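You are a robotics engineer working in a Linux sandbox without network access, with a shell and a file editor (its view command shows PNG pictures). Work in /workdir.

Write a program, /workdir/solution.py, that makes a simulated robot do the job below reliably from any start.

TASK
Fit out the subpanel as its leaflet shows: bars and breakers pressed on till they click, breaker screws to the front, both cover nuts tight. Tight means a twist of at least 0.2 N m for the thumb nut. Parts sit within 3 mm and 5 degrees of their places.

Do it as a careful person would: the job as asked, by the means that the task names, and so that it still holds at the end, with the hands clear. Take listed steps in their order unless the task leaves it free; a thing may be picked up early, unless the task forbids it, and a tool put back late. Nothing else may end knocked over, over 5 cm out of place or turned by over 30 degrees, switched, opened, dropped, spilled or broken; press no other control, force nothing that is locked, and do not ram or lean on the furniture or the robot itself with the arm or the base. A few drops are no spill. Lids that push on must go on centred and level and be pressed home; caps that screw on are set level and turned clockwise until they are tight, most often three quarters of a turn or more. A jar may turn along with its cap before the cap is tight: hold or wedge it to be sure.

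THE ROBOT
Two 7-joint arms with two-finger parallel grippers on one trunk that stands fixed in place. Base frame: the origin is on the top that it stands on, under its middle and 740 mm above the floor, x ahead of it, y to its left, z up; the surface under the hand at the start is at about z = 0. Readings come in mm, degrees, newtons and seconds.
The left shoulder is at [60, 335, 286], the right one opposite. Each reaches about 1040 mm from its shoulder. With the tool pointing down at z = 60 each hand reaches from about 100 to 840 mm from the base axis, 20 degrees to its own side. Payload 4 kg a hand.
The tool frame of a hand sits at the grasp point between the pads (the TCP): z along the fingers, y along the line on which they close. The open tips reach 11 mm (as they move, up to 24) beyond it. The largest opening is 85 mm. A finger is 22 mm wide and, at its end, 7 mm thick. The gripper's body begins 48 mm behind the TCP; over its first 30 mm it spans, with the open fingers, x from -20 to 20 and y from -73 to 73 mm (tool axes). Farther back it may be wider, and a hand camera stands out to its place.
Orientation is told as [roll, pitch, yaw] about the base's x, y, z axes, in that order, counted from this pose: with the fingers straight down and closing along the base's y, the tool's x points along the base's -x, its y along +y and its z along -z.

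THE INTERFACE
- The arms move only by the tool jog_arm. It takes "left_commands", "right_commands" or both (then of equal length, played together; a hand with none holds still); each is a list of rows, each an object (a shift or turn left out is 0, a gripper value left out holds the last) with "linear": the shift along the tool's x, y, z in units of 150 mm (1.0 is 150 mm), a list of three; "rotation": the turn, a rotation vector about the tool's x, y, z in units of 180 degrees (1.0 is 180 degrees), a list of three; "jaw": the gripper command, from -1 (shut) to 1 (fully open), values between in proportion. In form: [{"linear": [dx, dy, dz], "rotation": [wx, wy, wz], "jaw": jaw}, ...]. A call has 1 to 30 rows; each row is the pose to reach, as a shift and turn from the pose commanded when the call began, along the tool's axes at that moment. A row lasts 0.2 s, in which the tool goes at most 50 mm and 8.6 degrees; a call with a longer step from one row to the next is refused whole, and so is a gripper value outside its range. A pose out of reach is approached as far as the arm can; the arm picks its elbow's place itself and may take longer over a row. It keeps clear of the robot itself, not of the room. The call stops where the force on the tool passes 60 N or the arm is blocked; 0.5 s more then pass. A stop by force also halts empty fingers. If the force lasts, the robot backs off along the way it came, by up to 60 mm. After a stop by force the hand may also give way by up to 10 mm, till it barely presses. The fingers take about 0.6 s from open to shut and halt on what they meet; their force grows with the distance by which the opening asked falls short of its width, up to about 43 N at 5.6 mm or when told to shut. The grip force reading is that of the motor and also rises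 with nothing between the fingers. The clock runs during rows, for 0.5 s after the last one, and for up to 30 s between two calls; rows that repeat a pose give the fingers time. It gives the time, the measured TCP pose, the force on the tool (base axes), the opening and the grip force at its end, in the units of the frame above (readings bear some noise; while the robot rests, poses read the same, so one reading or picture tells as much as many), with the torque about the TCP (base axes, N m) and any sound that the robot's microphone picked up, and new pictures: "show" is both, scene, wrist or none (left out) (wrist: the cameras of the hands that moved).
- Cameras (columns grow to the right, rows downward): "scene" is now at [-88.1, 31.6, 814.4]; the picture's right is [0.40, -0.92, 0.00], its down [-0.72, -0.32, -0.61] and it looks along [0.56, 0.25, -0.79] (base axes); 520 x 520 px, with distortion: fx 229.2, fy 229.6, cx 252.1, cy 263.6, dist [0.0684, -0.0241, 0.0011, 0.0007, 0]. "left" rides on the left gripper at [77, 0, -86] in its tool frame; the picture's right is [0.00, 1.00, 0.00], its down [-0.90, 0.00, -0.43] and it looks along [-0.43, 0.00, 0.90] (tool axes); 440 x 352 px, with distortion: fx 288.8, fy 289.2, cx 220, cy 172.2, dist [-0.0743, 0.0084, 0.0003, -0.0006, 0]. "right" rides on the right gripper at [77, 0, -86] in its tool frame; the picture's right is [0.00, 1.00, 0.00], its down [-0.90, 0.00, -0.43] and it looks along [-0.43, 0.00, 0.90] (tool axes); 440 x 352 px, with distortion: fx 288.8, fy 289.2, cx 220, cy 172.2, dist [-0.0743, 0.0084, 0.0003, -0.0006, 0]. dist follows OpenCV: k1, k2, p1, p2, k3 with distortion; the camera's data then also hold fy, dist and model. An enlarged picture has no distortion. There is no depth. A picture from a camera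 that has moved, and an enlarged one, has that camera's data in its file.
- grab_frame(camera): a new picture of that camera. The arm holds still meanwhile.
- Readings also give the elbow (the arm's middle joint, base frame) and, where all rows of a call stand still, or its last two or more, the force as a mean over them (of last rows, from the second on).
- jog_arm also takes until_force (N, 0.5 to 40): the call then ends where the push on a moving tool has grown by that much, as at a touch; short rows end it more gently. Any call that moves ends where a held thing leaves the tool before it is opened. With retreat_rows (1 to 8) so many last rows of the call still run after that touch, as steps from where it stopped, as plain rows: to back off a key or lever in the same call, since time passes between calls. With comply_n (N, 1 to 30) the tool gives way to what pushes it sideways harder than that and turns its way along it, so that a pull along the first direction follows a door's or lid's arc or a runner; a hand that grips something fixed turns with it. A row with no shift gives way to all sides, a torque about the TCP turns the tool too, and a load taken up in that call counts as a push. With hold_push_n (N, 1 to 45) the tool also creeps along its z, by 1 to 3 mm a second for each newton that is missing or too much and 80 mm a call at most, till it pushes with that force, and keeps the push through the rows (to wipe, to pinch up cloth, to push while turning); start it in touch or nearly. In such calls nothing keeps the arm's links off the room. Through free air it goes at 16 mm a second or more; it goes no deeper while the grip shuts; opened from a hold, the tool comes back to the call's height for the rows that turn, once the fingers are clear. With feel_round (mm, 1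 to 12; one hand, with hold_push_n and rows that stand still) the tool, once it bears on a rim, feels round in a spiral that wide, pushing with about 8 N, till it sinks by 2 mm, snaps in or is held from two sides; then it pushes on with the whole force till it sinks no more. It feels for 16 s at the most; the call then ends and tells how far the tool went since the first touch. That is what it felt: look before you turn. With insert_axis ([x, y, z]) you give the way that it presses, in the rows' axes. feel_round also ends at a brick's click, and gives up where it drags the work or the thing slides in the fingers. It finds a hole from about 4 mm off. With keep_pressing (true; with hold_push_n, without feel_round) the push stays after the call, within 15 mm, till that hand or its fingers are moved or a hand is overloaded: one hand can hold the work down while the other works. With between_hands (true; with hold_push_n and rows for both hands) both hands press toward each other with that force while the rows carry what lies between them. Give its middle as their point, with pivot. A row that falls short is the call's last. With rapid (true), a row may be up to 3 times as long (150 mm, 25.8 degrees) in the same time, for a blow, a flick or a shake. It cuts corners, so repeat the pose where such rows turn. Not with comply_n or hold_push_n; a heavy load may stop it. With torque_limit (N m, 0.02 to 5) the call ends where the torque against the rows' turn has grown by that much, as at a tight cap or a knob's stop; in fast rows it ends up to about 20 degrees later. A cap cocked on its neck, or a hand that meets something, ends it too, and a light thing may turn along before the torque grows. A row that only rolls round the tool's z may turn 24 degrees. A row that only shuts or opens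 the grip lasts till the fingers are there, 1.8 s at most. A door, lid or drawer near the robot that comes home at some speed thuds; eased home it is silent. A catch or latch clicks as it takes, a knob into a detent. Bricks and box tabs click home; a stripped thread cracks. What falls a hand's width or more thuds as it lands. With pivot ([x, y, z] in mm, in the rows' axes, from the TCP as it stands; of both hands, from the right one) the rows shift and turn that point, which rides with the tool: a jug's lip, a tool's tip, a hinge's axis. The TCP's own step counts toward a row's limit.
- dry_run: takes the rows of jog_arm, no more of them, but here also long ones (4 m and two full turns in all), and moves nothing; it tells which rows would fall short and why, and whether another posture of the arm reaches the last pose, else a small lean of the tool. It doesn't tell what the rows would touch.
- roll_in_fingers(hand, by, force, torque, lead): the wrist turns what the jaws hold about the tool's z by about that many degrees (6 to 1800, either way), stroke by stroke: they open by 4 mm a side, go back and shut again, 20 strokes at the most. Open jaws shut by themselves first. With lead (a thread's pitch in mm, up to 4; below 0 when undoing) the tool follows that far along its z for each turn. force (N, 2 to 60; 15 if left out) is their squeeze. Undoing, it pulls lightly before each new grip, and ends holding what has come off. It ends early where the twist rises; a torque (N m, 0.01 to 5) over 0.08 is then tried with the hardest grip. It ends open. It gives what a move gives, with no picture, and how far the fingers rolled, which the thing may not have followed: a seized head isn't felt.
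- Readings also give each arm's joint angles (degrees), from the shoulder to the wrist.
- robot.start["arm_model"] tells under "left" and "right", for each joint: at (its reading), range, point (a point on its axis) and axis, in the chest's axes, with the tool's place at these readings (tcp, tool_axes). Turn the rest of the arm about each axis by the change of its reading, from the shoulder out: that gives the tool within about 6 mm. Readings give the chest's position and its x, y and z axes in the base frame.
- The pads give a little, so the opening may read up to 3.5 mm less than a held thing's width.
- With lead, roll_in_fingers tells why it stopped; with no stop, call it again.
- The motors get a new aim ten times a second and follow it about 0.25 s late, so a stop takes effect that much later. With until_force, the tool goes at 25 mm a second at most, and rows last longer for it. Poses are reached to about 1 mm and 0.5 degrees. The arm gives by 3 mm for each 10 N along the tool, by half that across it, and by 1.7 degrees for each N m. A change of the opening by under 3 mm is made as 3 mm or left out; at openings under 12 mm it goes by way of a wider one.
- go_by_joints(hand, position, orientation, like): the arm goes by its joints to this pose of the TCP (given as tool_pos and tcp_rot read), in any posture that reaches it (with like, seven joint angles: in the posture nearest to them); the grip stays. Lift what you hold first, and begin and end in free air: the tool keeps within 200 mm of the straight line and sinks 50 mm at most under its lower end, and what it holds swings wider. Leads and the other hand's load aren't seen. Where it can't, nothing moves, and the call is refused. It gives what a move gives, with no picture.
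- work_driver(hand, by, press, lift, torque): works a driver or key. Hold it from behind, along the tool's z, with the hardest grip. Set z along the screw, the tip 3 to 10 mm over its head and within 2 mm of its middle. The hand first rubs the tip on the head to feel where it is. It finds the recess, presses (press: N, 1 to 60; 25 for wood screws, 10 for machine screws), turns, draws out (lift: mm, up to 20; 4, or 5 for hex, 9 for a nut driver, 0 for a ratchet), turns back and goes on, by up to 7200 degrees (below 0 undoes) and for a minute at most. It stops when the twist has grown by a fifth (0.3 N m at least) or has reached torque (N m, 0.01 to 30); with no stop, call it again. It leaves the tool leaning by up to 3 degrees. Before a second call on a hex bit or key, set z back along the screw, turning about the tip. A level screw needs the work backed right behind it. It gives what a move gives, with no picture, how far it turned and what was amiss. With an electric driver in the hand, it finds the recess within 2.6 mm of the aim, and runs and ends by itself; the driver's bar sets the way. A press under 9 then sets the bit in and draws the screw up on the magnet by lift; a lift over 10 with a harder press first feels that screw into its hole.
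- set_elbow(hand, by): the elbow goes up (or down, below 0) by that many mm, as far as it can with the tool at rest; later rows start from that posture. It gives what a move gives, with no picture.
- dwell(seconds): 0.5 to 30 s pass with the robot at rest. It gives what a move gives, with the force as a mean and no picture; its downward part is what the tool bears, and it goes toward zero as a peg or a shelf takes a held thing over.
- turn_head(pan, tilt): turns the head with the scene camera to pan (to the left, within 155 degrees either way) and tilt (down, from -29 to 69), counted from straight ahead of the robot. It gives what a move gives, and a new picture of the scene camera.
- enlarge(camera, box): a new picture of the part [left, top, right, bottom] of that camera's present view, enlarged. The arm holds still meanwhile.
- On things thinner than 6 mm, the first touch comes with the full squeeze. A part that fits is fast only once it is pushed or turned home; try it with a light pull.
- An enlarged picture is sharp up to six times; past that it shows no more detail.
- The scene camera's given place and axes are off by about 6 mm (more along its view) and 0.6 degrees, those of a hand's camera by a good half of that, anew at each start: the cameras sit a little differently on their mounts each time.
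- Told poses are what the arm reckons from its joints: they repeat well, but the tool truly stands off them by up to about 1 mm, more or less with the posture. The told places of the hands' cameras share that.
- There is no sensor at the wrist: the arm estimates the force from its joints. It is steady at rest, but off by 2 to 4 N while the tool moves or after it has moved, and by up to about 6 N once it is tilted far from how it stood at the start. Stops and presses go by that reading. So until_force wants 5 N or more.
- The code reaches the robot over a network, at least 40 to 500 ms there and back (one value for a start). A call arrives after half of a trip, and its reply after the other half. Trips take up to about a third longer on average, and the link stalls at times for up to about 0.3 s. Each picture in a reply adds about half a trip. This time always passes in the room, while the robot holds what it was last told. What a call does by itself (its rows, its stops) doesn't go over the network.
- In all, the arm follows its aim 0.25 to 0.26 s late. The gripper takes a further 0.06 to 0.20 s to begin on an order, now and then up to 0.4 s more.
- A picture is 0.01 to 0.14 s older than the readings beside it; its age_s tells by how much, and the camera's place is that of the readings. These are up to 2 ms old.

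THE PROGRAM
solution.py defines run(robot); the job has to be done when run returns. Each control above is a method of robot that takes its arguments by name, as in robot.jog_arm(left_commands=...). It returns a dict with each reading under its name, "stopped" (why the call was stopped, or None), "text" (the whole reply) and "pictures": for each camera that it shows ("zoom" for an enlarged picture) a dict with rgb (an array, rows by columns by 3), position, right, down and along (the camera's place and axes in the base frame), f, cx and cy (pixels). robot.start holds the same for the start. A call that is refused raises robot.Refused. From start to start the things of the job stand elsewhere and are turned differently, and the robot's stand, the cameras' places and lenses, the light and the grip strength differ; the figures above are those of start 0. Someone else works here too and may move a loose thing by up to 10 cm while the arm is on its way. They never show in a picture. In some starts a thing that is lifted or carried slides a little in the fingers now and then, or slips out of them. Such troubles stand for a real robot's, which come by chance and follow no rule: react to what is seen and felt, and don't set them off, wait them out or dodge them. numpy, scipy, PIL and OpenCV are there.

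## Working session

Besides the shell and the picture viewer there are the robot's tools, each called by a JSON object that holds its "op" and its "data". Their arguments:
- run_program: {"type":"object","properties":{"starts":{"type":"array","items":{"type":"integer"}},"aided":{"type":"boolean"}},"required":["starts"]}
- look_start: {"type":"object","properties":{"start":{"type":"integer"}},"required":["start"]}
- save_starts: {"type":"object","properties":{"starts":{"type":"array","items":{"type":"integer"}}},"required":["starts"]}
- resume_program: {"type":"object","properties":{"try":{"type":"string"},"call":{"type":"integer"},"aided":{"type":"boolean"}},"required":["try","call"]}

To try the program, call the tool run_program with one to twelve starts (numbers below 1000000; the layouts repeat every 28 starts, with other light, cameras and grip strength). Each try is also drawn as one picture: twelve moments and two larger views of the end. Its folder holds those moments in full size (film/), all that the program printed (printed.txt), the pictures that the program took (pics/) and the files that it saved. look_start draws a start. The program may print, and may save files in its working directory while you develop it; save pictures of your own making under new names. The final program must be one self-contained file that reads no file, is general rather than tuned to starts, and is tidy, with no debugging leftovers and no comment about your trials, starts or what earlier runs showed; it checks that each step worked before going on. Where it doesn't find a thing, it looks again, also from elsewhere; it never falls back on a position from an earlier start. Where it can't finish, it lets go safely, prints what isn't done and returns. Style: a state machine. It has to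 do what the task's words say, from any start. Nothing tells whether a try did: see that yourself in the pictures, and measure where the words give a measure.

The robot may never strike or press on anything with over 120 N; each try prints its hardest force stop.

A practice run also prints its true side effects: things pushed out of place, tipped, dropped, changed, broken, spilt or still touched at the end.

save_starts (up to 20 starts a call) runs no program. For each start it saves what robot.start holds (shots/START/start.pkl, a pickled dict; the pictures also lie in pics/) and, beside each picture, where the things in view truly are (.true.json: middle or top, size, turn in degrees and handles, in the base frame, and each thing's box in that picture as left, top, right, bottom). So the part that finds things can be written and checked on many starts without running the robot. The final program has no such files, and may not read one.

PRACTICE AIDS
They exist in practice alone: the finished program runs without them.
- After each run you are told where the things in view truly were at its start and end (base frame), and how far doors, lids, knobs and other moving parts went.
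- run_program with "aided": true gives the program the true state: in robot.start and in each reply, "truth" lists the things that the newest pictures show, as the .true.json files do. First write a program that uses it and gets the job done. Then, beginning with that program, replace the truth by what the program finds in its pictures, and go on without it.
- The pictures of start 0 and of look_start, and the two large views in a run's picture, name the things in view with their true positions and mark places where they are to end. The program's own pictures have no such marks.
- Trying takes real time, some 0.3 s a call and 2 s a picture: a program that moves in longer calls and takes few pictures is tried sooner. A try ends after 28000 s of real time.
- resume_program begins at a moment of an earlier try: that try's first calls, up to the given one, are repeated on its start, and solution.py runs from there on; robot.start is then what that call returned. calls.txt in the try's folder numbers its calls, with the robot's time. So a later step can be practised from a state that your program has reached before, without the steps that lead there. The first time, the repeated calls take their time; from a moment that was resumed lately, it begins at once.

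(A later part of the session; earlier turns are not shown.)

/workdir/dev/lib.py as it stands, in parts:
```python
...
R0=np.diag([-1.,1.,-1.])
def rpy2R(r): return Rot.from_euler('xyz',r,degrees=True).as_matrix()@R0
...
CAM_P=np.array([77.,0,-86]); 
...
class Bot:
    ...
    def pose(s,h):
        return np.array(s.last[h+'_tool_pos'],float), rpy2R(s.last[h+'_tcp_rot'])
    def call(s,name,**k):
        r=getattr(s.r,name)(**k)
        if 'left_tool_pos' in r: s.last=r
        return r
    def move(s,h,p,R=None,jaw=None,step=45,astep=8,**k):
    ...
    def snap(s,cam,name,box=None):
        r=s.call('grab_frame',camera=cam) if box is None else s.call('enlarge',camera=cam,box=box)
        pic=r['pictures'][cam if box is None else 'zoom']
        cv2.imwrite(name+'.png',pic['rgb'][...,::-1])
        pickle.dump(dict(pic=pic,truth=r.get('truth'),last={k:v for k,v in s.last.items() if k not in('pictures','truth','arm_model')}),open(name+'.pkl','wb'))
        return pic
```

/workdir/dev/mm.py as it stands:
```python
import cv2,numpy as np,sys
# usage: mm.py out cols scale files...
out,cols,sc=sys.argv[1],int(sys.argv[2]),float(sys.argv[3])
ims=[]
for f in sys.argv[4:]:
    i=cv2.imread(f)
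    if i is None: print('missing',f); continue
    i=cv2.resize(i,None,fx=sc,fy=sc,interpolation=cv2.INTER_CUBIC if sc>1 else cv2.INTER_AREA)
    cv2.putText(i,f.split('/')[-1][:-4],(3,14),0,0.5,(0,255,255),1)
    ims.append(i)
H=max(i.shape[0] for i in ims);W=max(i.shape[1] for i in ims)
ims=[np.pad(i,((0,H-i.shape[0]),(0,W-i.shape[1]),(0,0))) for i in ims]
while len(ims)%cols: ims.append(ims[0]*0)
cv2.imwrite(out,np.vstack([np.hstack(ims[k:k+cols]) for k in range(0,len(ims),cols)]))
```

View /workdir/tmp/a.png

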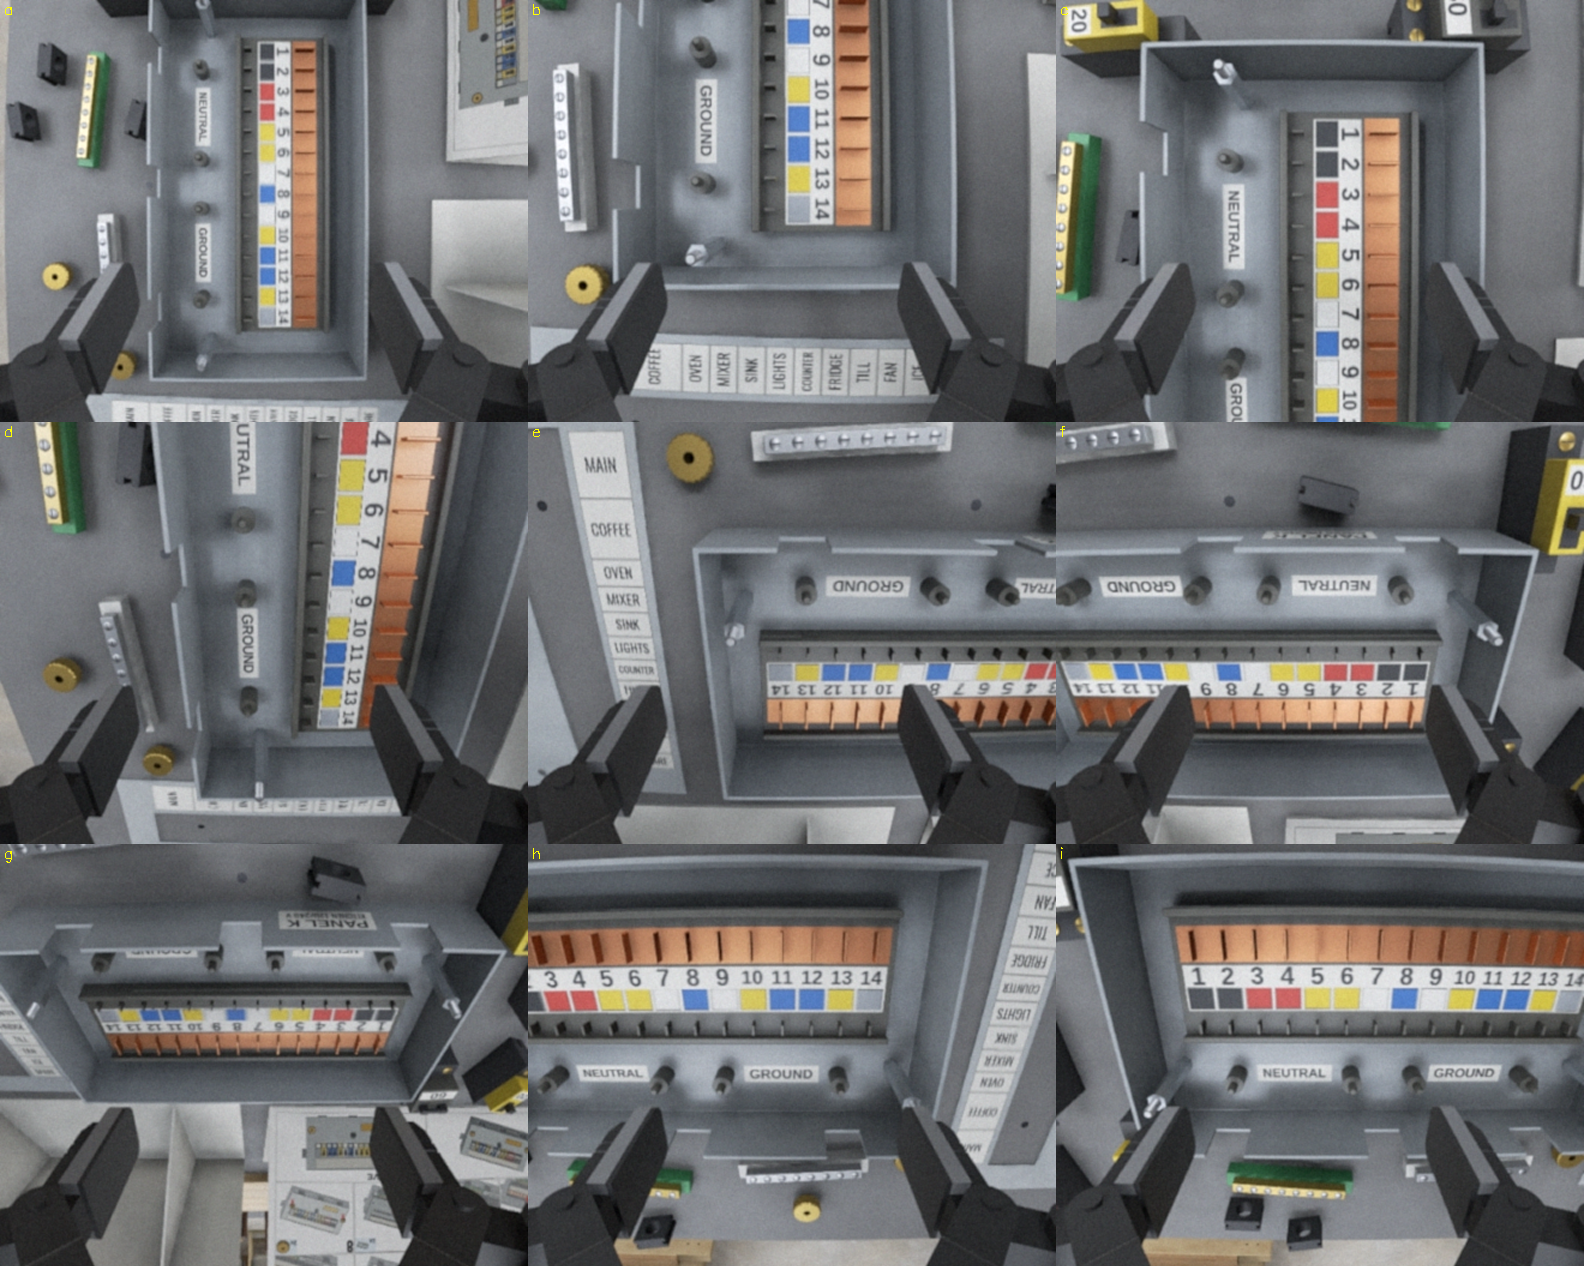

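View /workdir/tmp/b.png

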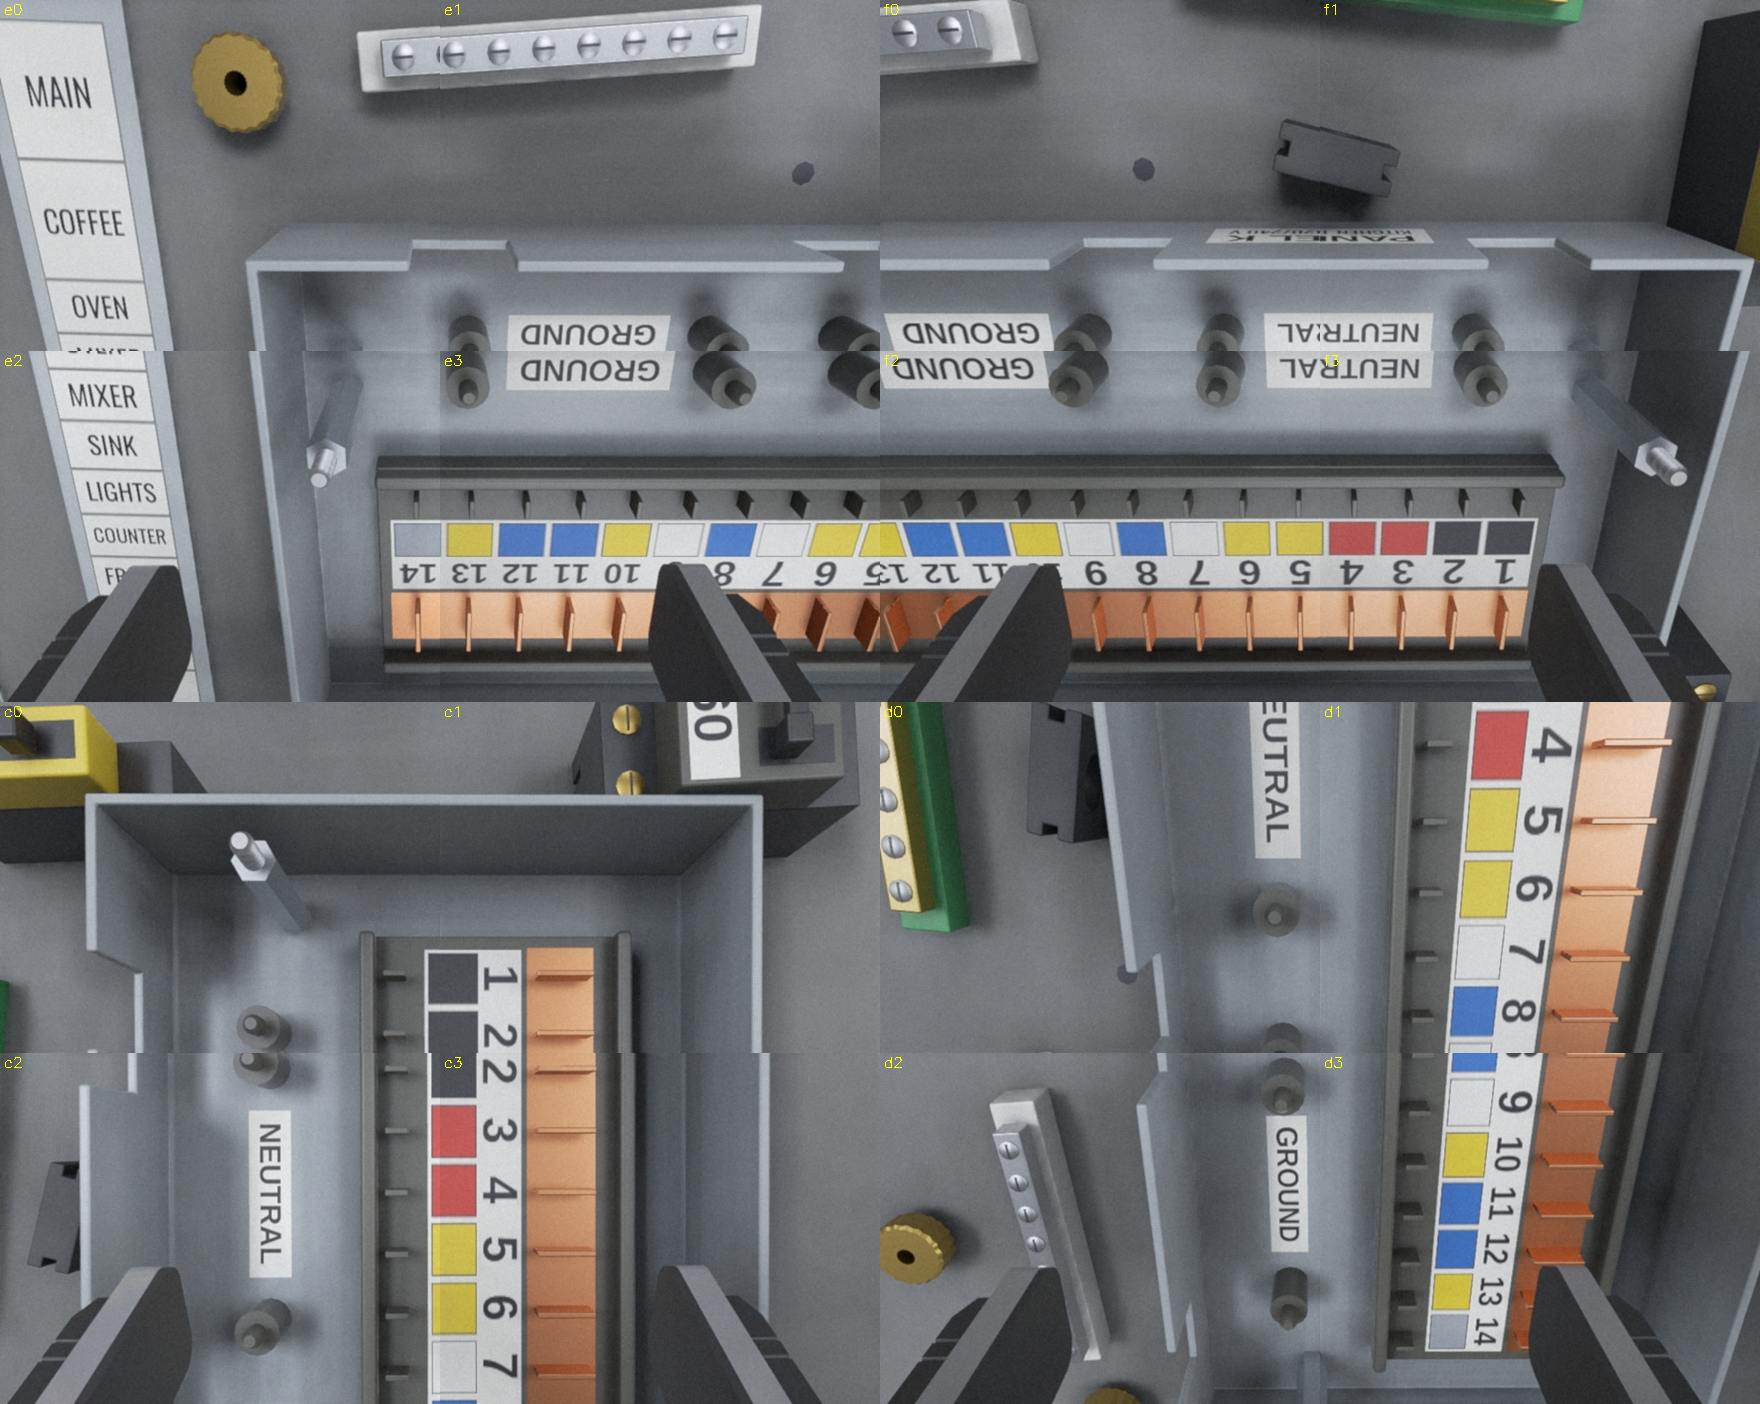

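```bash
cd /workdir; cat > dev/geo.py <<'E'
import numpy as np, cv2, pickle, glob
from scipy.spatial.transform import Rotation as Rot
from scipy.optimize import least_squares
from lib import rpy2R,R2rpy
def Rz(a):
    a=np.radians(a);return np.array([[np.cos(a),-np.sin(a),0],[np.sin(a),np.cos(a),0],[0,0,1]])
class V:
    def __init__(s,f):
        d=pickle.load(open(f,'rb')); s.d=d; p=d['pic']; s.name=f
        s.rgb=p['rgb']; s.f=p['f']; s.fy=p.get('fy',p['f']); s.cx=p['cx']; s.cy=p['cy']; s.dist=np.array(p.get('dist',np.zeros(5)),float)
        R=np.array([p['right'],p['down'],p['along']]).T; u,_,vt=np.linalg.svd(R); s.R0=u@vt; s.t0=np.array(p['position'],float)
        s.set(np.zeros(6))
    def set(s,he):
        s.R=s.R0@Rot.from_rotvec(np.radians(he[3:6])).as_matrix(); s.t=s.t0+s.R0@he[:3]
    def proj(s,P):
        c=(np.atleast_2d(P)-s.t)@s.R; x=c[:,0]/c[:,2]; y=c[:,1]/c[:,2]
        k1,k2,p1,p2,k3=s.dist; r2=x*x+y*y; g=1+k1*r2+k2*r2*r2
        xd=x*g+2*p1*x*y+p2*(r2+2*x*x); yd=y*g+p1*(r2+2*y*y)+2*p2*x*y
        return np.stack([s.cx+s.f*xd,s.cy+s.fy*yd],1)
    def ray(s,uv):
        K=np.array([[s.f,0,s.cx],[0,s.fy,s.cy],[0,0,1]])
        n=cv2.undistortPoints(np.array(uv,float).reshape(-1,1,2),K,s.dist).reshape(-1,2)
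        d=np.c_[n,np.ones(len(n))]@s.R.T
        return d/np.linalg.norm(d,axis=1)[:,None]
    def onz(s,uv,z):
        d=s.ray(uv); return s.t+d*((z-s.t[2])/d[:,2])[:,None]
E
cat > dev/cal1.py <<'E'
from geo import *
import sys
vs=[V(f) for f in sorted(glob.glob('../runs/005_start0/*.pkl'))]
print({k:v for k,v in vs[1].d['pic'].items() if k!='rgb'}); print({k:v for k,v in vs[4].d['pic'].items() if k!='rgb'})
cols='kkrryywbwybbyg'
def blobs(v):
    hsv=cv2.cvtColor(v.rgb,cv2.COLOR_RGB2HSV).astype(int); H,S,Vv=hsv[...,0],hsv[...,1],hsv[...,2]
    out=[]
    for c,m in (('b',(H>100)&(H<115)&(S>95)),('y',(H>22)&(H<33)&(S>80)),('r',((H<4)|(H>172))&(S>80))):
        m=cv2.morphologyEx(m.astype(np.uint8),cv2.MORPH_OPEN,np.ones((3,3)))
        n,l,st,ce=cv2.connectedComponentsWithStats(m)
        for i in range(1,n):
            x,y,w,h,a=st[i]
            if a<30 or x<2 or y<2 or x+w>m.shape[1]-2 or y+h>m.shape[0]-2: continue
            ys,xs=np.nonzero(l==i); P=v.onz(np.c_[xs,ys],10.)
            (cx,cy),(a,b),an=cv2.minAreaRect(P[:,:2].astype(np.float32))
            if 13<min(a,b) and max(a,b)<19: out.append((c,np.array([cx,cy]),v.proj([cx,cy,10])[0],a,b))
    return out
obs=[]
for v in vs:
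    for o in blobs(v): obs.append((v,)+o)
for o in obs[:8]: print(o[0].name,o[1:])
P=np.array([o[2] for o in obs]); 
red=np.mean([o[2] for o in obs if o[1]=='r'],0); print(red)
A=np.polyfit(P[:,0],P[:,1],1); yaw=np.degrees(np.arctan(A[0])); print(yaw)
ob2=[]
for o in obs:
    k=int(round((red[0]-o[2][0])/19+2.5))
    if 0<=k<14 and cols[k]==o[1] and abs(np.polyval(A,o[2][0])-o[2][1])<8: ob2.append((o[0],k,o[3]))
print(len(obs),len(ob2))
def res(x):
    r=[]
    for v in vs: v.set(x[:6])
    for v,k,uv in ob2:
        p=np.array([x[6],x[7],x[8]])+Rz(x[9])@np.array([(6.5-k)*x[10],0,0])
        z=v.f>300
        r+=list((v.proj(p)[0]-uv+x[11]*z+x[12]*(1-z))*288.8/v.f)
    return np.array(r)
s=least_squares(res,[0,0,0,0,0,0,red[0]-4*19,red[1],10,yaw,19,0,0],loss='soft_l1',f_scale=0.3)
print(np.round(s.x,3)); r=res(s.x).reshape(-1,2); print(r.std(0))
C=np.linalg.inv(s.jac.T@s.jac)*r.var(); print(np.round(np.sqrt(np.diag(C)),3))
for v in vs:
    m=[i for i,o in enumerate(ob2) if o[0] is v]
    if m: print(v.name[-6:],len(m),np.round(r[m].mean(0),2),np.round(r[m].std(0),2))
E
cd dev; python3 cal1.py
```

```text
{'position': array([529.5, 214.9, 331.4]), 'right': array([ 0.   , -1.   ,  0.004]), 'down': array([-1.    , -0.    ,  0.0042]), 'along': array([-0.0042, -0.004 , -1.    ]), 'f': 657.7, 'cx': 436.6, 'cy': 414.7, 'age_s': 0.086}
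{'position': array([529.6, 214.9, 331.3]), 'right': array([ 1.0e-04, -1.0e+00,  3.9e-03]), 'down': array([-1.0e+00, -1.0e-04,  4.4e-03]), 'along': array([-0.0044, -0.0039, -1.    ]), 'f': 678.0, 'cx': -0.1, 'cy': 102.2, 'age_s': 0.095}
../runs/005_start0/c.pkl ('b', array([539.47857666, 210.10061646]), array([225.52258704, 286.0388989 ]), 13.156662940979004, 14.314353942871094)
../runs/005_start0/c.pkl ('y', array([577.75476074, 210.15672302]), array([225.51550576, 237.02755131]), 13.014169692993164, 15.442118644714355)
../runs/005_start0/c.pkl ('y', array([501.0866394 , 210.01889038]), array([225.52826453, 333.55567079]), 13.352991104125977, 15.734305381774902)
../runs/005_start0/d.pkl ('b', array([538.53277588, 209.85836792]), array([285.69672364, 125.61598165]), 14.812112808227539, 13.182426452636719)
../runs/005_start0/d.pkl ('b', array([461.9046936 , 209.93003845]), array([277.56492427, 211.60675663]), 13.300436973571777, 15.39919662475586)
../runs/005_start0/d.pkl ('y', array([595.85668945, 209.70471191]), array([292.76096041,  44.14339768]), 15.361920356750488, 13.619409561157227)
../runs/005_start0/d.pkl ('y', array([576.71691895, 209.79759216]), array([290.27660454,  73.14473741]), 15.009560585021973, 13.695234298706055)
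../runs/005_start0/d.pkl ('y', array([500.17764282, 209.84890747]), array([281.50667073, 171.6231025 ]), 13.95284366607666, 15.208685874938965)
[622.99717204 206.51143646]
0.5643341678794528
59 59
[ 2.77200e+00  9.89000e-01 -3.29500e+00  1.23000e-01  3.81000e-01
  9.20000e-02  5.49047e+02  2.05751e+02  1.48990e+01  1.30000e-02
  1.90450e+01  5.80000e-02 -2.70000e-01]
[0.1333324  0.15935514]
[0.241 0.231 0.157 0.073 0.04  0.016 0.026 0.026 0.192 0.023 0.007 0.907
 0.387]
/c.pkl 3 [ 0.14 -0.08] [0.01 0.09]
/d.pkl 6 [-0.17  0.18] [0.06 0.08]
d1.pkl 4 [0.   0.19] [0.02 0.05]
d3.pkl 4 [0.03 0.05] [0.03 0.06]
/e.pkl 1 [0.23 0.09] [0. 0.]
e3.pkl 6 [0.14 0.05] [0.05 0.05]
/f.pkl 4 [ 0.17 -0.23] [0.17 0.3 ]
f2.pkl 5 [-0.12 -0.05] [0.03 0.08]
f3.pkl 2 [-0.02  0.  ] [0.09 0.08]
g2.pkl 4 [ 0.1  -0.09] [0.03 0.04]
/h.pkl 2 [0.02 0.15] [0.01 0.08]
h0.pkl 5 [-0.11  0.  ] [0.12 0.06]
h1.pkl 2 [ 0.07 -0.07] [0.06 0.08]
/i.pkl 4 [-0.07 -0.13] [0.04 0.08]
i0.pkl 2 [ 0.01 -0.06] [0.08 0.04]
i1.pkl 5 [-0.01 -0.12] [0.1 0.1]
```

```bash
cd /workdir; cat >> dev/lib.py <<'E'
def ori(yaw,tilt=0,az=0):
    a=np.radians(az)
    return Rot.from_rotvec(np.radians(tilt)*np.array([np.sin(a),-np.cos(a),0])).as_matrix()@rpy2R([0,0,yaw])
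def proj(pic,P):
    d=np.array(P,float)-pic['position']
    x=d@pic['right']/(d@pic['along']); y=d@pic['down']/(d@pic['along'])
    g=1-0.0743*(x*x+y*y)
    return np.array([pic['cx']+pic['f']*x*g,pic['cy']+pic['f']*y*g])
def zoomat(b,pic,P,mm,name,cam='left'):
    u,v=proj(pic,P); w=int(max(73,mm*288.8/((np.array(P)-pic['position'])@pic['along']))); h=w*0.8
    u=np.clip(u,w/2,440-w/2); v=np.clip(v,h/2,352-h/2)
    return b.snap(cam,name,[int(u-w/2),int(v-h/2),int(u-w/2)+w,int(v-h/2)+int(h)])
E
cat > dev/e4.py <<'E'
def run(robot):
    b=Bot(robot)
    b.move('left',[450,350,300],ori(-90))
    b.move('left',[450,300,250],ori(180))
    Y=([727,325,34],110,'Y');M=([736,127,34],120,'M');Rd=([835,385,34],120,'R');G=([610,439,14],60,'G');G2=([665,412,14],60,'G2');NB=([467,355,12],140,'N');GB=([622,373,12],140,'E');NU=([463,407,8],50,'U')
    BL=([858,290,34],130,'K')
    views=[('a',[600,400,190],180,25,0,[G,G2,GB]),('b',[720,340,230],180,35,0,[Y,Rd,BL]),('c',[610,350,170],180,85,0,[Y,Rd]),
           ('d',[740,170,230],180,35,0,[M]),
           ('e',[720,480,200],-90,50,-90,[Y,G2,Rd]),('f',[560,520,170],-90,60,-90,[G,GB,NB,NU]),('g',[460,390,180],180,25,0,[NB,NU]),('h',[340,390,160],180,75,0,[NB,NU]),
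           ('i',[370,240,260],180,0,0,[([250,231,10],60,'knob'),([250,330,3],200,'c1'),([250,130,3],200,'c2')]),
           ('j',[250,400,260],-90,0,0,[([250,231,10],60,'knob'),([250,330,3],200,'c1')]),
           ('k',[280,450,170],-90,50,-90,[([250,231,10],60,'knob'),([250,380,3],200,'c1')]),
           ]
    for n,c,yaw,tilt,az,ts in views:
        R=ori(yaw,tilt,az)
        p,_=b.pose('left'); q=np.array(c)-R@CAM_P
        b.move('left',[(p[0]+q[0])/2,(p[1]+q[1])/2,190],Rot.from_matrix([R,b.pose('left')[1]]).mean().as_matrix())
        b.move('left',q,R)
        print(n,b.last['left_joint angles'],b.last['left_tool_pos'])
        pic=b.snap('left',n)
        for P,mm,t in ts: zoomat(b,pic,P,mm,n+'_'+t)
    b.move('left',[450,450,250],ori(180))
    for j in (1,0.5,0,-0.5,-1):
        b.move('left',b.pose('left')[0],jaw=j); b.call('dwell',seconds=1)
        print(j,b.last['left_width'])
        b.snap('left',f'jaw{j}')
E
cat dev/lib.py dev/e4.py > solution.py
```

```text
(no output)
```

{"op": "run_program", "data": {"starts": [0], "aided": true}}

```text
start 0: the program crashed; ended at 64 s after 62 calls; force stops 0; side effects: none; picture: runs/006_start0/film.png
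truly, at the start (base frame, mm): cable grommet middle [610.0, 326.0, 14.0], turned 166.0 degrees; cable grommet middle [665.0, 412.0, 14.0], turned 178.0 degrees; cable grommet middle [610.0, 439.0, 14.0], turned -169.0 degrees; subpanel cover middle [249.0, 231.0, 12.0], turned -92.0 degrees; neutral bar middle [467.0, 355.0, 12.0], turned -176.0 degrees; ground bar middle [622.0, 373.0, 12.0], turned 175.0 degrees; main breaker middle [736.0, 127.0, 34.0], turned -177.0 degrees; red double breaker middle [835.0, 385.0, 34.0], turned -166.0 degrees; yellow breaker middle [912.0, 273.0, 34.0], turned 155.0 degrees; yellow breaker middle [727.0, 325.0, 34.0], turned -178.0 degrees; white breaker middle [978.0, 160.0, 34.0], turned 176.0 degrees; blue breaker middle [799.0, 250.0, 34.0], turned -174.0 degrees; white breaker middle [907.0, 392.0, 34.0], turned -171.0 degrees; yellow breaker middle [824.0, 123.0, 34.0], turned 163.0 degrees; blue breaker middle [979.0, 265.0, 34.0], turned 152.0 degrees; blue breaker middle [923.0, 104.0, 34.0], turned 149.0 degrees
truly, at the end (base frame, mm): cable grommet middle [610.0, 326.0, 14.0], turned 166.0 degrees; cable grommet middle [665.0, 412.0, 14.0], turned 178.0 degrees; cable grommet middle [610.0, 439.0, 14.0], turned -169.0 degrees; subpanel cover middle [249.0, 231.0, 12.0], turned -92.0 degrees; neutral bar middle [467.0, 355.0, 12.0], turned -176.0 degrees; ground bar middle [622.0, 373.0, 12.0], turned 175.0 degrees; main breaker middle [736.0, 127.0, 34.0], turned -177.0 degrees; red double breaker middle [835.0, 385.0, 34.0], turned -166.0 degrees; yellow breaker middle [912.0, 273.0, 34.0], turned 155.0 degrees; yellow breaker middle [727.0, 325.0, 34.0], turned -178.0 degrees; white breaker middle [978.0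, 160.0, 34.0], turned 176.0 degrees; blue breaker middle [799.0, 250.0, 34.0], turned -174.0 degrees; white breaker middle [907.0, 392.0, 34.0], turned -171.0 degrees; yellow breaker middle [824.0, 123.0, 34.0], turned 163.0 degrees; blue breaker middle [979.0, 265.0, 34.0], turned 152.0 degrees; blue breaker middle [923.0, 104.0, 34.0], turned 149.0 degrees
1, -0.4] [706.4, 339.9, 116.0]
c [-4.8, 71.8, -1.2, 122.5, 4.4, -99.1, 2.3] [689.8, 349.3, 85.8]
d [40.2, 48.1, 37.6, 92.0, -53.3, 18.5, 25.6] [726.7, 170.2, 115.6]
e [-17.8, 72.2, 28.7, 21.2, -73.3, 110.3, -70.6] [720.6, 364.0, 203.6]
f [-25.5, 56.0, 19.4, 69.6, -57.2, 105.3, -36.6] [560.1, 406.9, 194.4]
g [-40.3, 32.4, -34.3, 142.6, -37.6, -19.3, 52.6] [426.9, 390.1, 69.1]
move err left [415. 390. 190.] [ 1.010e+01  1.000e-01 -1.028e+02] time: 45.8
left_tool_pos: [425.1, 390.1, 87.2]
left_tcp_rot: [0.1, 28.5, 179.9]
left_force: [0.0, -2.5, 0.1]
left_wrist_torque: [0.31, 0.1, 0.07]
left_width: 85.1
left_gripper_force: 0.1
left_joint angles: [-49.4, 32.8, -45.1, 145.0, -40.7, -24.0, 57.2]
left_elbow: [200.1, 505.0, 642.1]
left hand ou
move err left [403. 390.  63.] [22.   0.  23.7] time: 46.7
left_tool_pos: [425.1, 390.0, 87.1]
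left_tcp_rot: [0.1, 28.5, 179.9]
left_force: [0.0, -2.5, 0.1]
left_wrist_torque: [0.31, 0.11, 0.07]
left_width: 85.1
left_gripper_force: 0.0
left_joint angles: [-49.4, 32.8, -45.2, 145.0, -40.7, -24.0, 57.1]
left_elbow: [200.1, 505.0, 642.1]
left hand o
h [-49.4, 32.8, -45.2, 145.0, -40.7, -24.0, 57.1] [425.1, 390.0, 87.1]
i [51.8, 3.5, 32.2, 131.9, -2.2, 45.5, -18.2] [291.9, 238.8, 174.2]
j [42.2, -6.6, 37.5, 139.9, 5.3, 45.9, -98.4] [250.0, 322.6, 174.8]
k [86.0, -45.3, 116.6, 129.2, -3.4, 55.5, -58.7] [280.1, 335.0, 173.6]
Traceback (most recent call last):
  File "solution.py", line 78, in run
    for P,mm,t in ts: zoomat(b,pic,P,mm,n+'_'+t)
                      ~~~~~~^^^^^^^^^^^^^^^^^^^^
  File "solution.py", line 57, in zoomat
    return b.snap(cam,name,[int(u-w/2),int(v-h/2),int(u-w/2)+w,int(v-h/2)+int(h)])
           ~~~~~~^^^^^^^^^^^^^^^^^^^^^^^^^^^^^^^^^^^^^^^^^^^^^^^^^^^^^^^^^^^^^^^^^
  File "solution.py", line 41, in snap
    r=s.call('grab_frame',camera=cam) if box is None else s.call('enlarge',camera=cam,box=box)
                                                          ~~~~~~^^^^^^^^^^^^^^^^^^^^^^^^^^^^^^
  File "solution.py", line 14, in call
    r=getattr(s.r,name)(**k)
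Refused: -86 is not a number from 0 to 440
```

```bash
cd /workdir/runs/006_start0; python3 ../../dev/mm.py ../../tmp/b.png 4 1 {a_G,a_G2,e_G2,f_G,b_Y,b_R,b_K,d_M,c_Y,c_R,e_Y,e_R,a_E,f_E,f_N,f_U,g_U,i_knob,k_knob,i}.png
```

```text
(no output)
```

View /workdir/tmp/b.png

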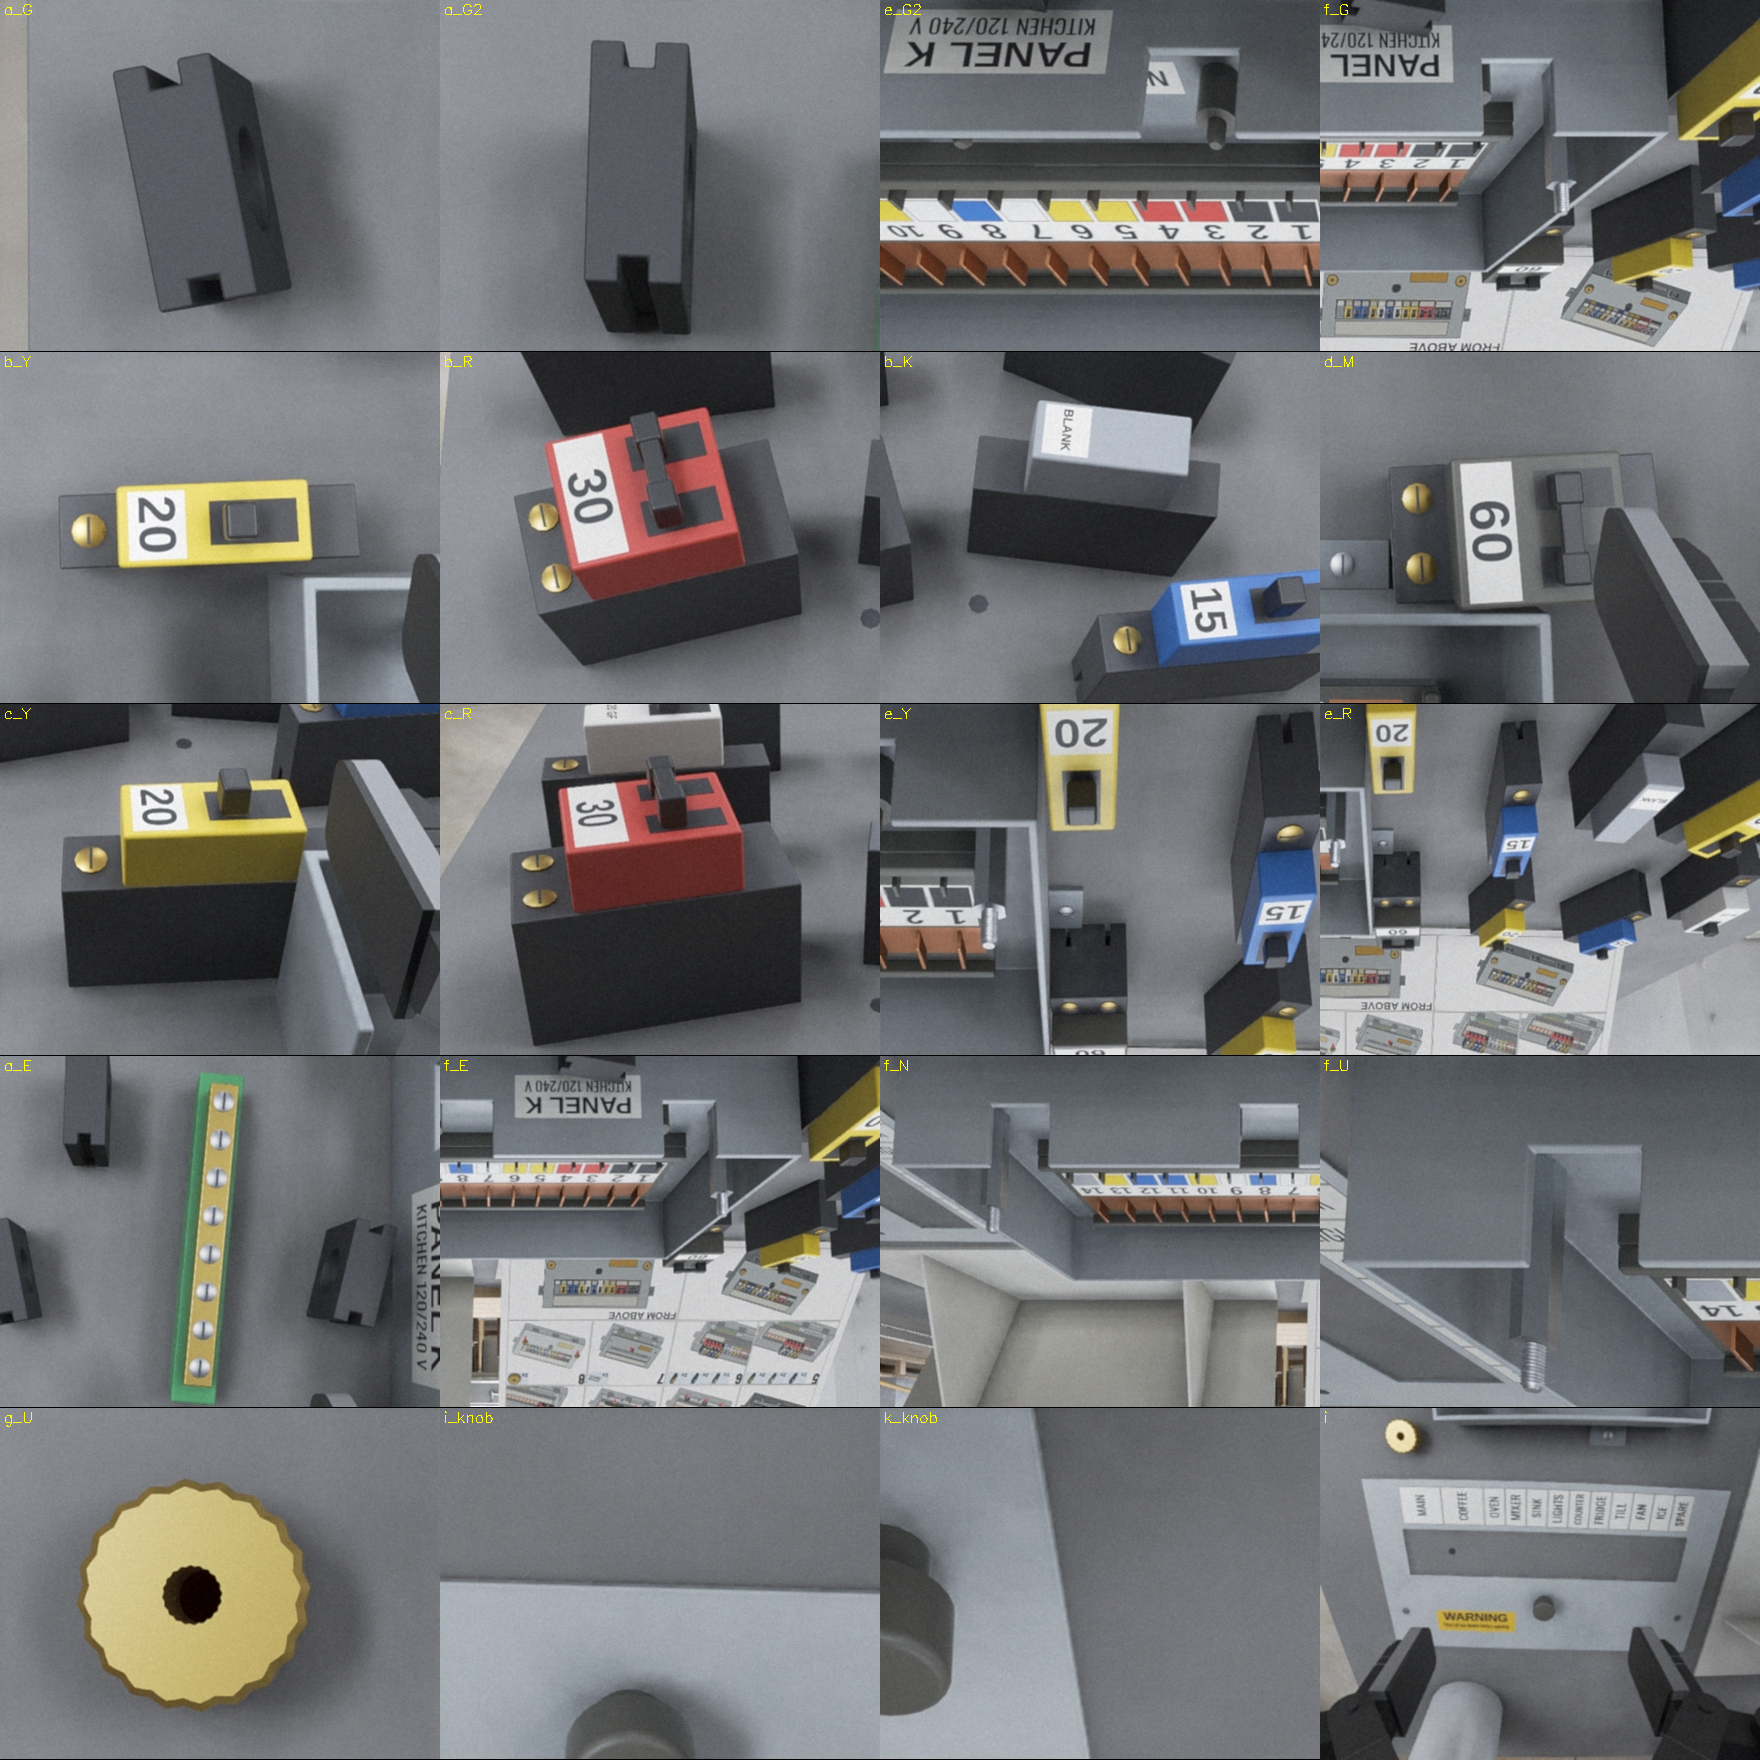

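```bash
cd /workdir/dev; cat > tri.py <<'E'
from geo import *
he=np.array([2.77,0.99,-3.3,0.123,0.381,0.092])
def tri(name,*obs,run='005'):
    A=np.zeros((3,3));B=np.zeros(3);L=[]
    for n,u,v in obs:
        w=V(f'../runs/{run}_start0/{n}.pkl'); w.set(he); d=w.ray([u%440,v%351])[0]; M=np.eye(3)-np.outer(d,d); A+=M; B+=M@w.t; L.append((M,w.t))
    p=np.linalg.solve(A,B); print(name,np.round(p,1),'rel',np.round(p-[549.05,205.75,0],1),np.round([np.linalg.norm(M@(p-t)) for M,t in L],1))
def onz(name,n,u,v,z,run='005'):
    w=V(f'../runs/{run}_start0/{n}.pkl'); w.set(he); p=w.onz([u%440,v%351],z)[0]; print(name,np.round(p,1),'rel',np.round(p-[549.05,205.75,0],1))
tri('rim far front',('c0',86,796),('f1',1753,260))
tri('stud far tip',('c0',240,840),('f3',1679,478))
tri('hex far',('c0',251,862),('f3',1657,459))
tri('pin1 tip',('c0',252,1024),('f3',1491,396))
tri('pin2 tip',('c2',250,1337),('f2',1216,396),('d0',1274,916))
tri('pin3 tip',('f2',1068,396),('e3',738,395),('d2',1281,1105))
tri('pin4 tip',('e3',468,397),('d2',1288,1324))
tri('post1 top',('c0',258,1027),('f3',1485,386))
tri('notch1 top far outer',('c0',88,948),('f1',1591,260))
tri('notch1 bot far outer',('c0',135,973),('f1',1556,239))
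tri('notch1 top near outer',('c2',80,1087),('f1',1488,260))
tri('lip front far',('c0',367,933),('f3',1564,481))
tri('stab1 back top',('c1',593,974),('f3',1502,650))
tri('stab1 front top',('c1',537,974),('f3',1503,610))
tri('fin1 back top',('c0',404,974),('f3',1524,514))
for z in (60,61):
  onz('rim far back','c1',763,797,z);onz('rim near front','e0',247,261,z);onz('notch3a','e0',409,261,z);onz('notch3b','e1',518,261,z);onz('notch2a','e1',843,261,z);onz('notch2a','f0',1049,261,z);onz('notch2b','f0',1154,261,z)
onz('stud near','e2',319,480,72)
onz('strip corner','c0',425,950,15);onz('strip corner','c1',521,950,15);onz('sq corner','c0',429,953,15);onz('sq corner','c1',477,1002,15);onz('cu','c1',526,947,15);onz('cu','c1',593,947,15)
onz('floor corner','c0',174,875,3);onz('floor corner','c1',680,875,3); onz('label','c2',249,1111,3); onz('label','c2',292,1277,3)
onz('lip','c0',360,935,25);onz('lip','c0',374,935,25);onz('lip','c1',618,935,25);onz('lip','c1',631,935,25)
r=dict(run='006')
print()
tri('Y cap front near',('b_Y',119,568),('c_Y',121,835),**r)
tri('Y cap front far',('b_Y',117,488),('c_Y',120,786),**r)
tri('Y cap back near',('b_Y',312,559),('c_Y',306,828),**r)
tri('Y body front near',('b_Y',61,569),('c_Y',62,892),**r)
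tri('Y body front far',('b_Y',59,497),('c_Y',63,839),**r)
tri('Y screw',('b_Y',88,530),('c_Y',91,859),**r)
tri('Y label fn',('b_Y',130,561),('c_Y',131,829),**r)
tri('Y label bf',('b_Y',184,490),('c_Y',181,785),**r)
tri('Y well ff',('b_Y',209,501),('c_Y',204,792),**r)
tri('Y well bn',('b_Y',299,541),('c_Y',292,817),**r)
tri('Y toggle',('b_Y',241,521),('c_Y',233,776),**r)
onz('Y body back near','b_Y',359,555,44,**r)
E
python3 tri.py
```

```text
rim far front [712.7 303.5  56.7] rel [163.6  97.7  56.7] [0.6 0.6]
stud far tip [695.7 259.1  69.7] rel [146.7  53.3  69.7] [0.4 0.4]
hex far [694.5 259.3  59.2] rel [145.5  53.6  59.2] [0.7 0.7]
pin1 tip [655.6 266.8  30.9] rel [106.5  61.   30.9] [0.4 0.4]
pin2 tip [572.6 267.   30.8] rel [23.5 61.2 30.8] [0.3 0.2 0.5]
pin3 tip [525.8 266.6  28. ] rel [-23.3  60.8  28. ] [1.4 0.4 1.1]
pin4 tip [442.  266.9  30.1] rel [-107.1   61.1   30.1] [0.1 0.1]
post1 top [655.6 267.   22.7] rel [106.6  61.3  22.7] [0.3 0.3]
notch1 top far outer [672.2 303.4  56. ] rel [123.2  97.6  56. ] [0.1 0.1]
notch1 bot far outer [671.8 303.4  28.4] rel [122.7  97.6  28.4] [0.6 0.6]
notch1 top near outer [645.3 303.4  56.5] rel [96.3 97.7 56.5] [0.5 0.5]
lip front far [686.1 232.5  21.4] rel [137.   26.8  21.4] [0.6 0.6]
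stab1 back top [672.1 163.   26.1] rel [123.  -42.8  26.1] [0.6 0.6]
stab1 front top [671.7 180.2  24. ] rel [122.7 -25.6  24. ] [0.1 0.1]
fin1 back top [673.  220.7  23.5] rel [124.   15.   23.5] [1.1 1.1]
rim far back [710.9 126.2  60. ] rel [161.9 -79.6  60. ]
rim near front [385.9 304.3  60. ] rel [-163.2   98.5   60. ]
notch3a [426.2 304.3  60. ] rel [-122.8   98.6   60. ]
notch3b [452.  304.5  60. ] rel [-97.1  98.8  60. ]
notch2a [533.3 304.7  60. ] rel [-15.8  98.9  60. ]
notch2a [537.6 303.9  60. ] rel [-11.4  98.2  60. ]
notch2b [563.6 303.9  60. ] rel [14.6 98.2 60. ]
rim far back [710.5 126.7  61. ] rel [161.4 -79.1  61. ]
rim near front [386.1 304.5  61. ] rel [-162.9   98.7   61. ]
notch3a [426.3 304.6  61. ] rel [-122.8   98.8   61. ]
notch3b [451.9 304.7  61. ] rel [-97.2  99.   61. ]
notch2a [532.6 304.9  61. ] rel [-16.4  99.2  61. ]
notch2a [538.  304.2  61. ] rel [-11.   98.4  61. ]
notch2b [563.8 304.2  61. ] rel [14.8 98.4 61. ]
stud near [402.6 260.1  72. ] rel [-146.4   54.4   72. ]
strip corner [681.6 213.9  15. ] rel [132.5   8.1  15. ]
strip corner [681.6 184.1  15. ] rel [132.6 -21.6  15. ]
sq corner [680.6 212.6  15. ] rel [131.6   6.8  15. ]
sq corner [664.5 198.7  15. ] rel [115.4  -7.   15. ]
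cu [682.6 182.5  15. ] rel [133.6 -23.3  15. ]
cu [682.7 160.2  15. ] rel [133.6 -45.5  15. ]
floor corner [710.4 300.8   3. ] rel [161.3  95.1   3. ]
floor corner [710.8 126.8   3. ] rel [161.7 -79.    3. ]
label [641.5 274.3   3. ] rel [92.4 68.5  3. ]
label [585.4 260.    3. ] rel [36.4 54.3  3. ]
lip [683.9 234.2  25. ] rel [134.8  28.5  25. ]
lip [683.9 229.8  25. ] rel [134.8  24.1  25. ]
lip [684.  154.7  25. ] rel [134.9 -51.1  25. ]
lip [684.  150.5  25. ] rel [134.9 -55.2  25. ]

Y cap front near [715.6 346.   57.8] rel [166.5 140.2  57.8] [0.4 0.4]
Y cap front far [733.7 346.4  56.5] rel [184.6 140.7  56.5] [0.2 0.2]
Y cap back near [717.6 302.4  57.8] rel [168.5  96.6  57.8] [0.3 0.3]
Y body front near [715.1 360.9  38.9] rel [166.  155.1  38.9] [0. 0.]
Y body front far [733.  362.   38.2] rel [183.9 156.2  38.2] [0.1 0.1]
Y screw [724.6 354.2  39.8] rel [175.6 148.4  39.8] [0. 0.]
Y label fn [717.1 343.6  58.1] rel [168.1 137.8  58.1] [0.5 0.5]
Y label bf [733.2 330.9  57.3] rel [184.1 125.2  57.3] [0. 0.]
Y well ff [730.7 325.2  57.2] rel [181.6 119.5  57.2] [0.1 0.1]
Y well bn [721.6 304.9  57.4] rel [172.5  99.2  57.4] [0.1 0.1]
Y toggle [725.7 319.2  66.8] rel [176.6 113.5  66.8] [0.3 0.3]
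Y body back near [718.4 287.7  44. ] rel [169.4  82.   44. ]
```

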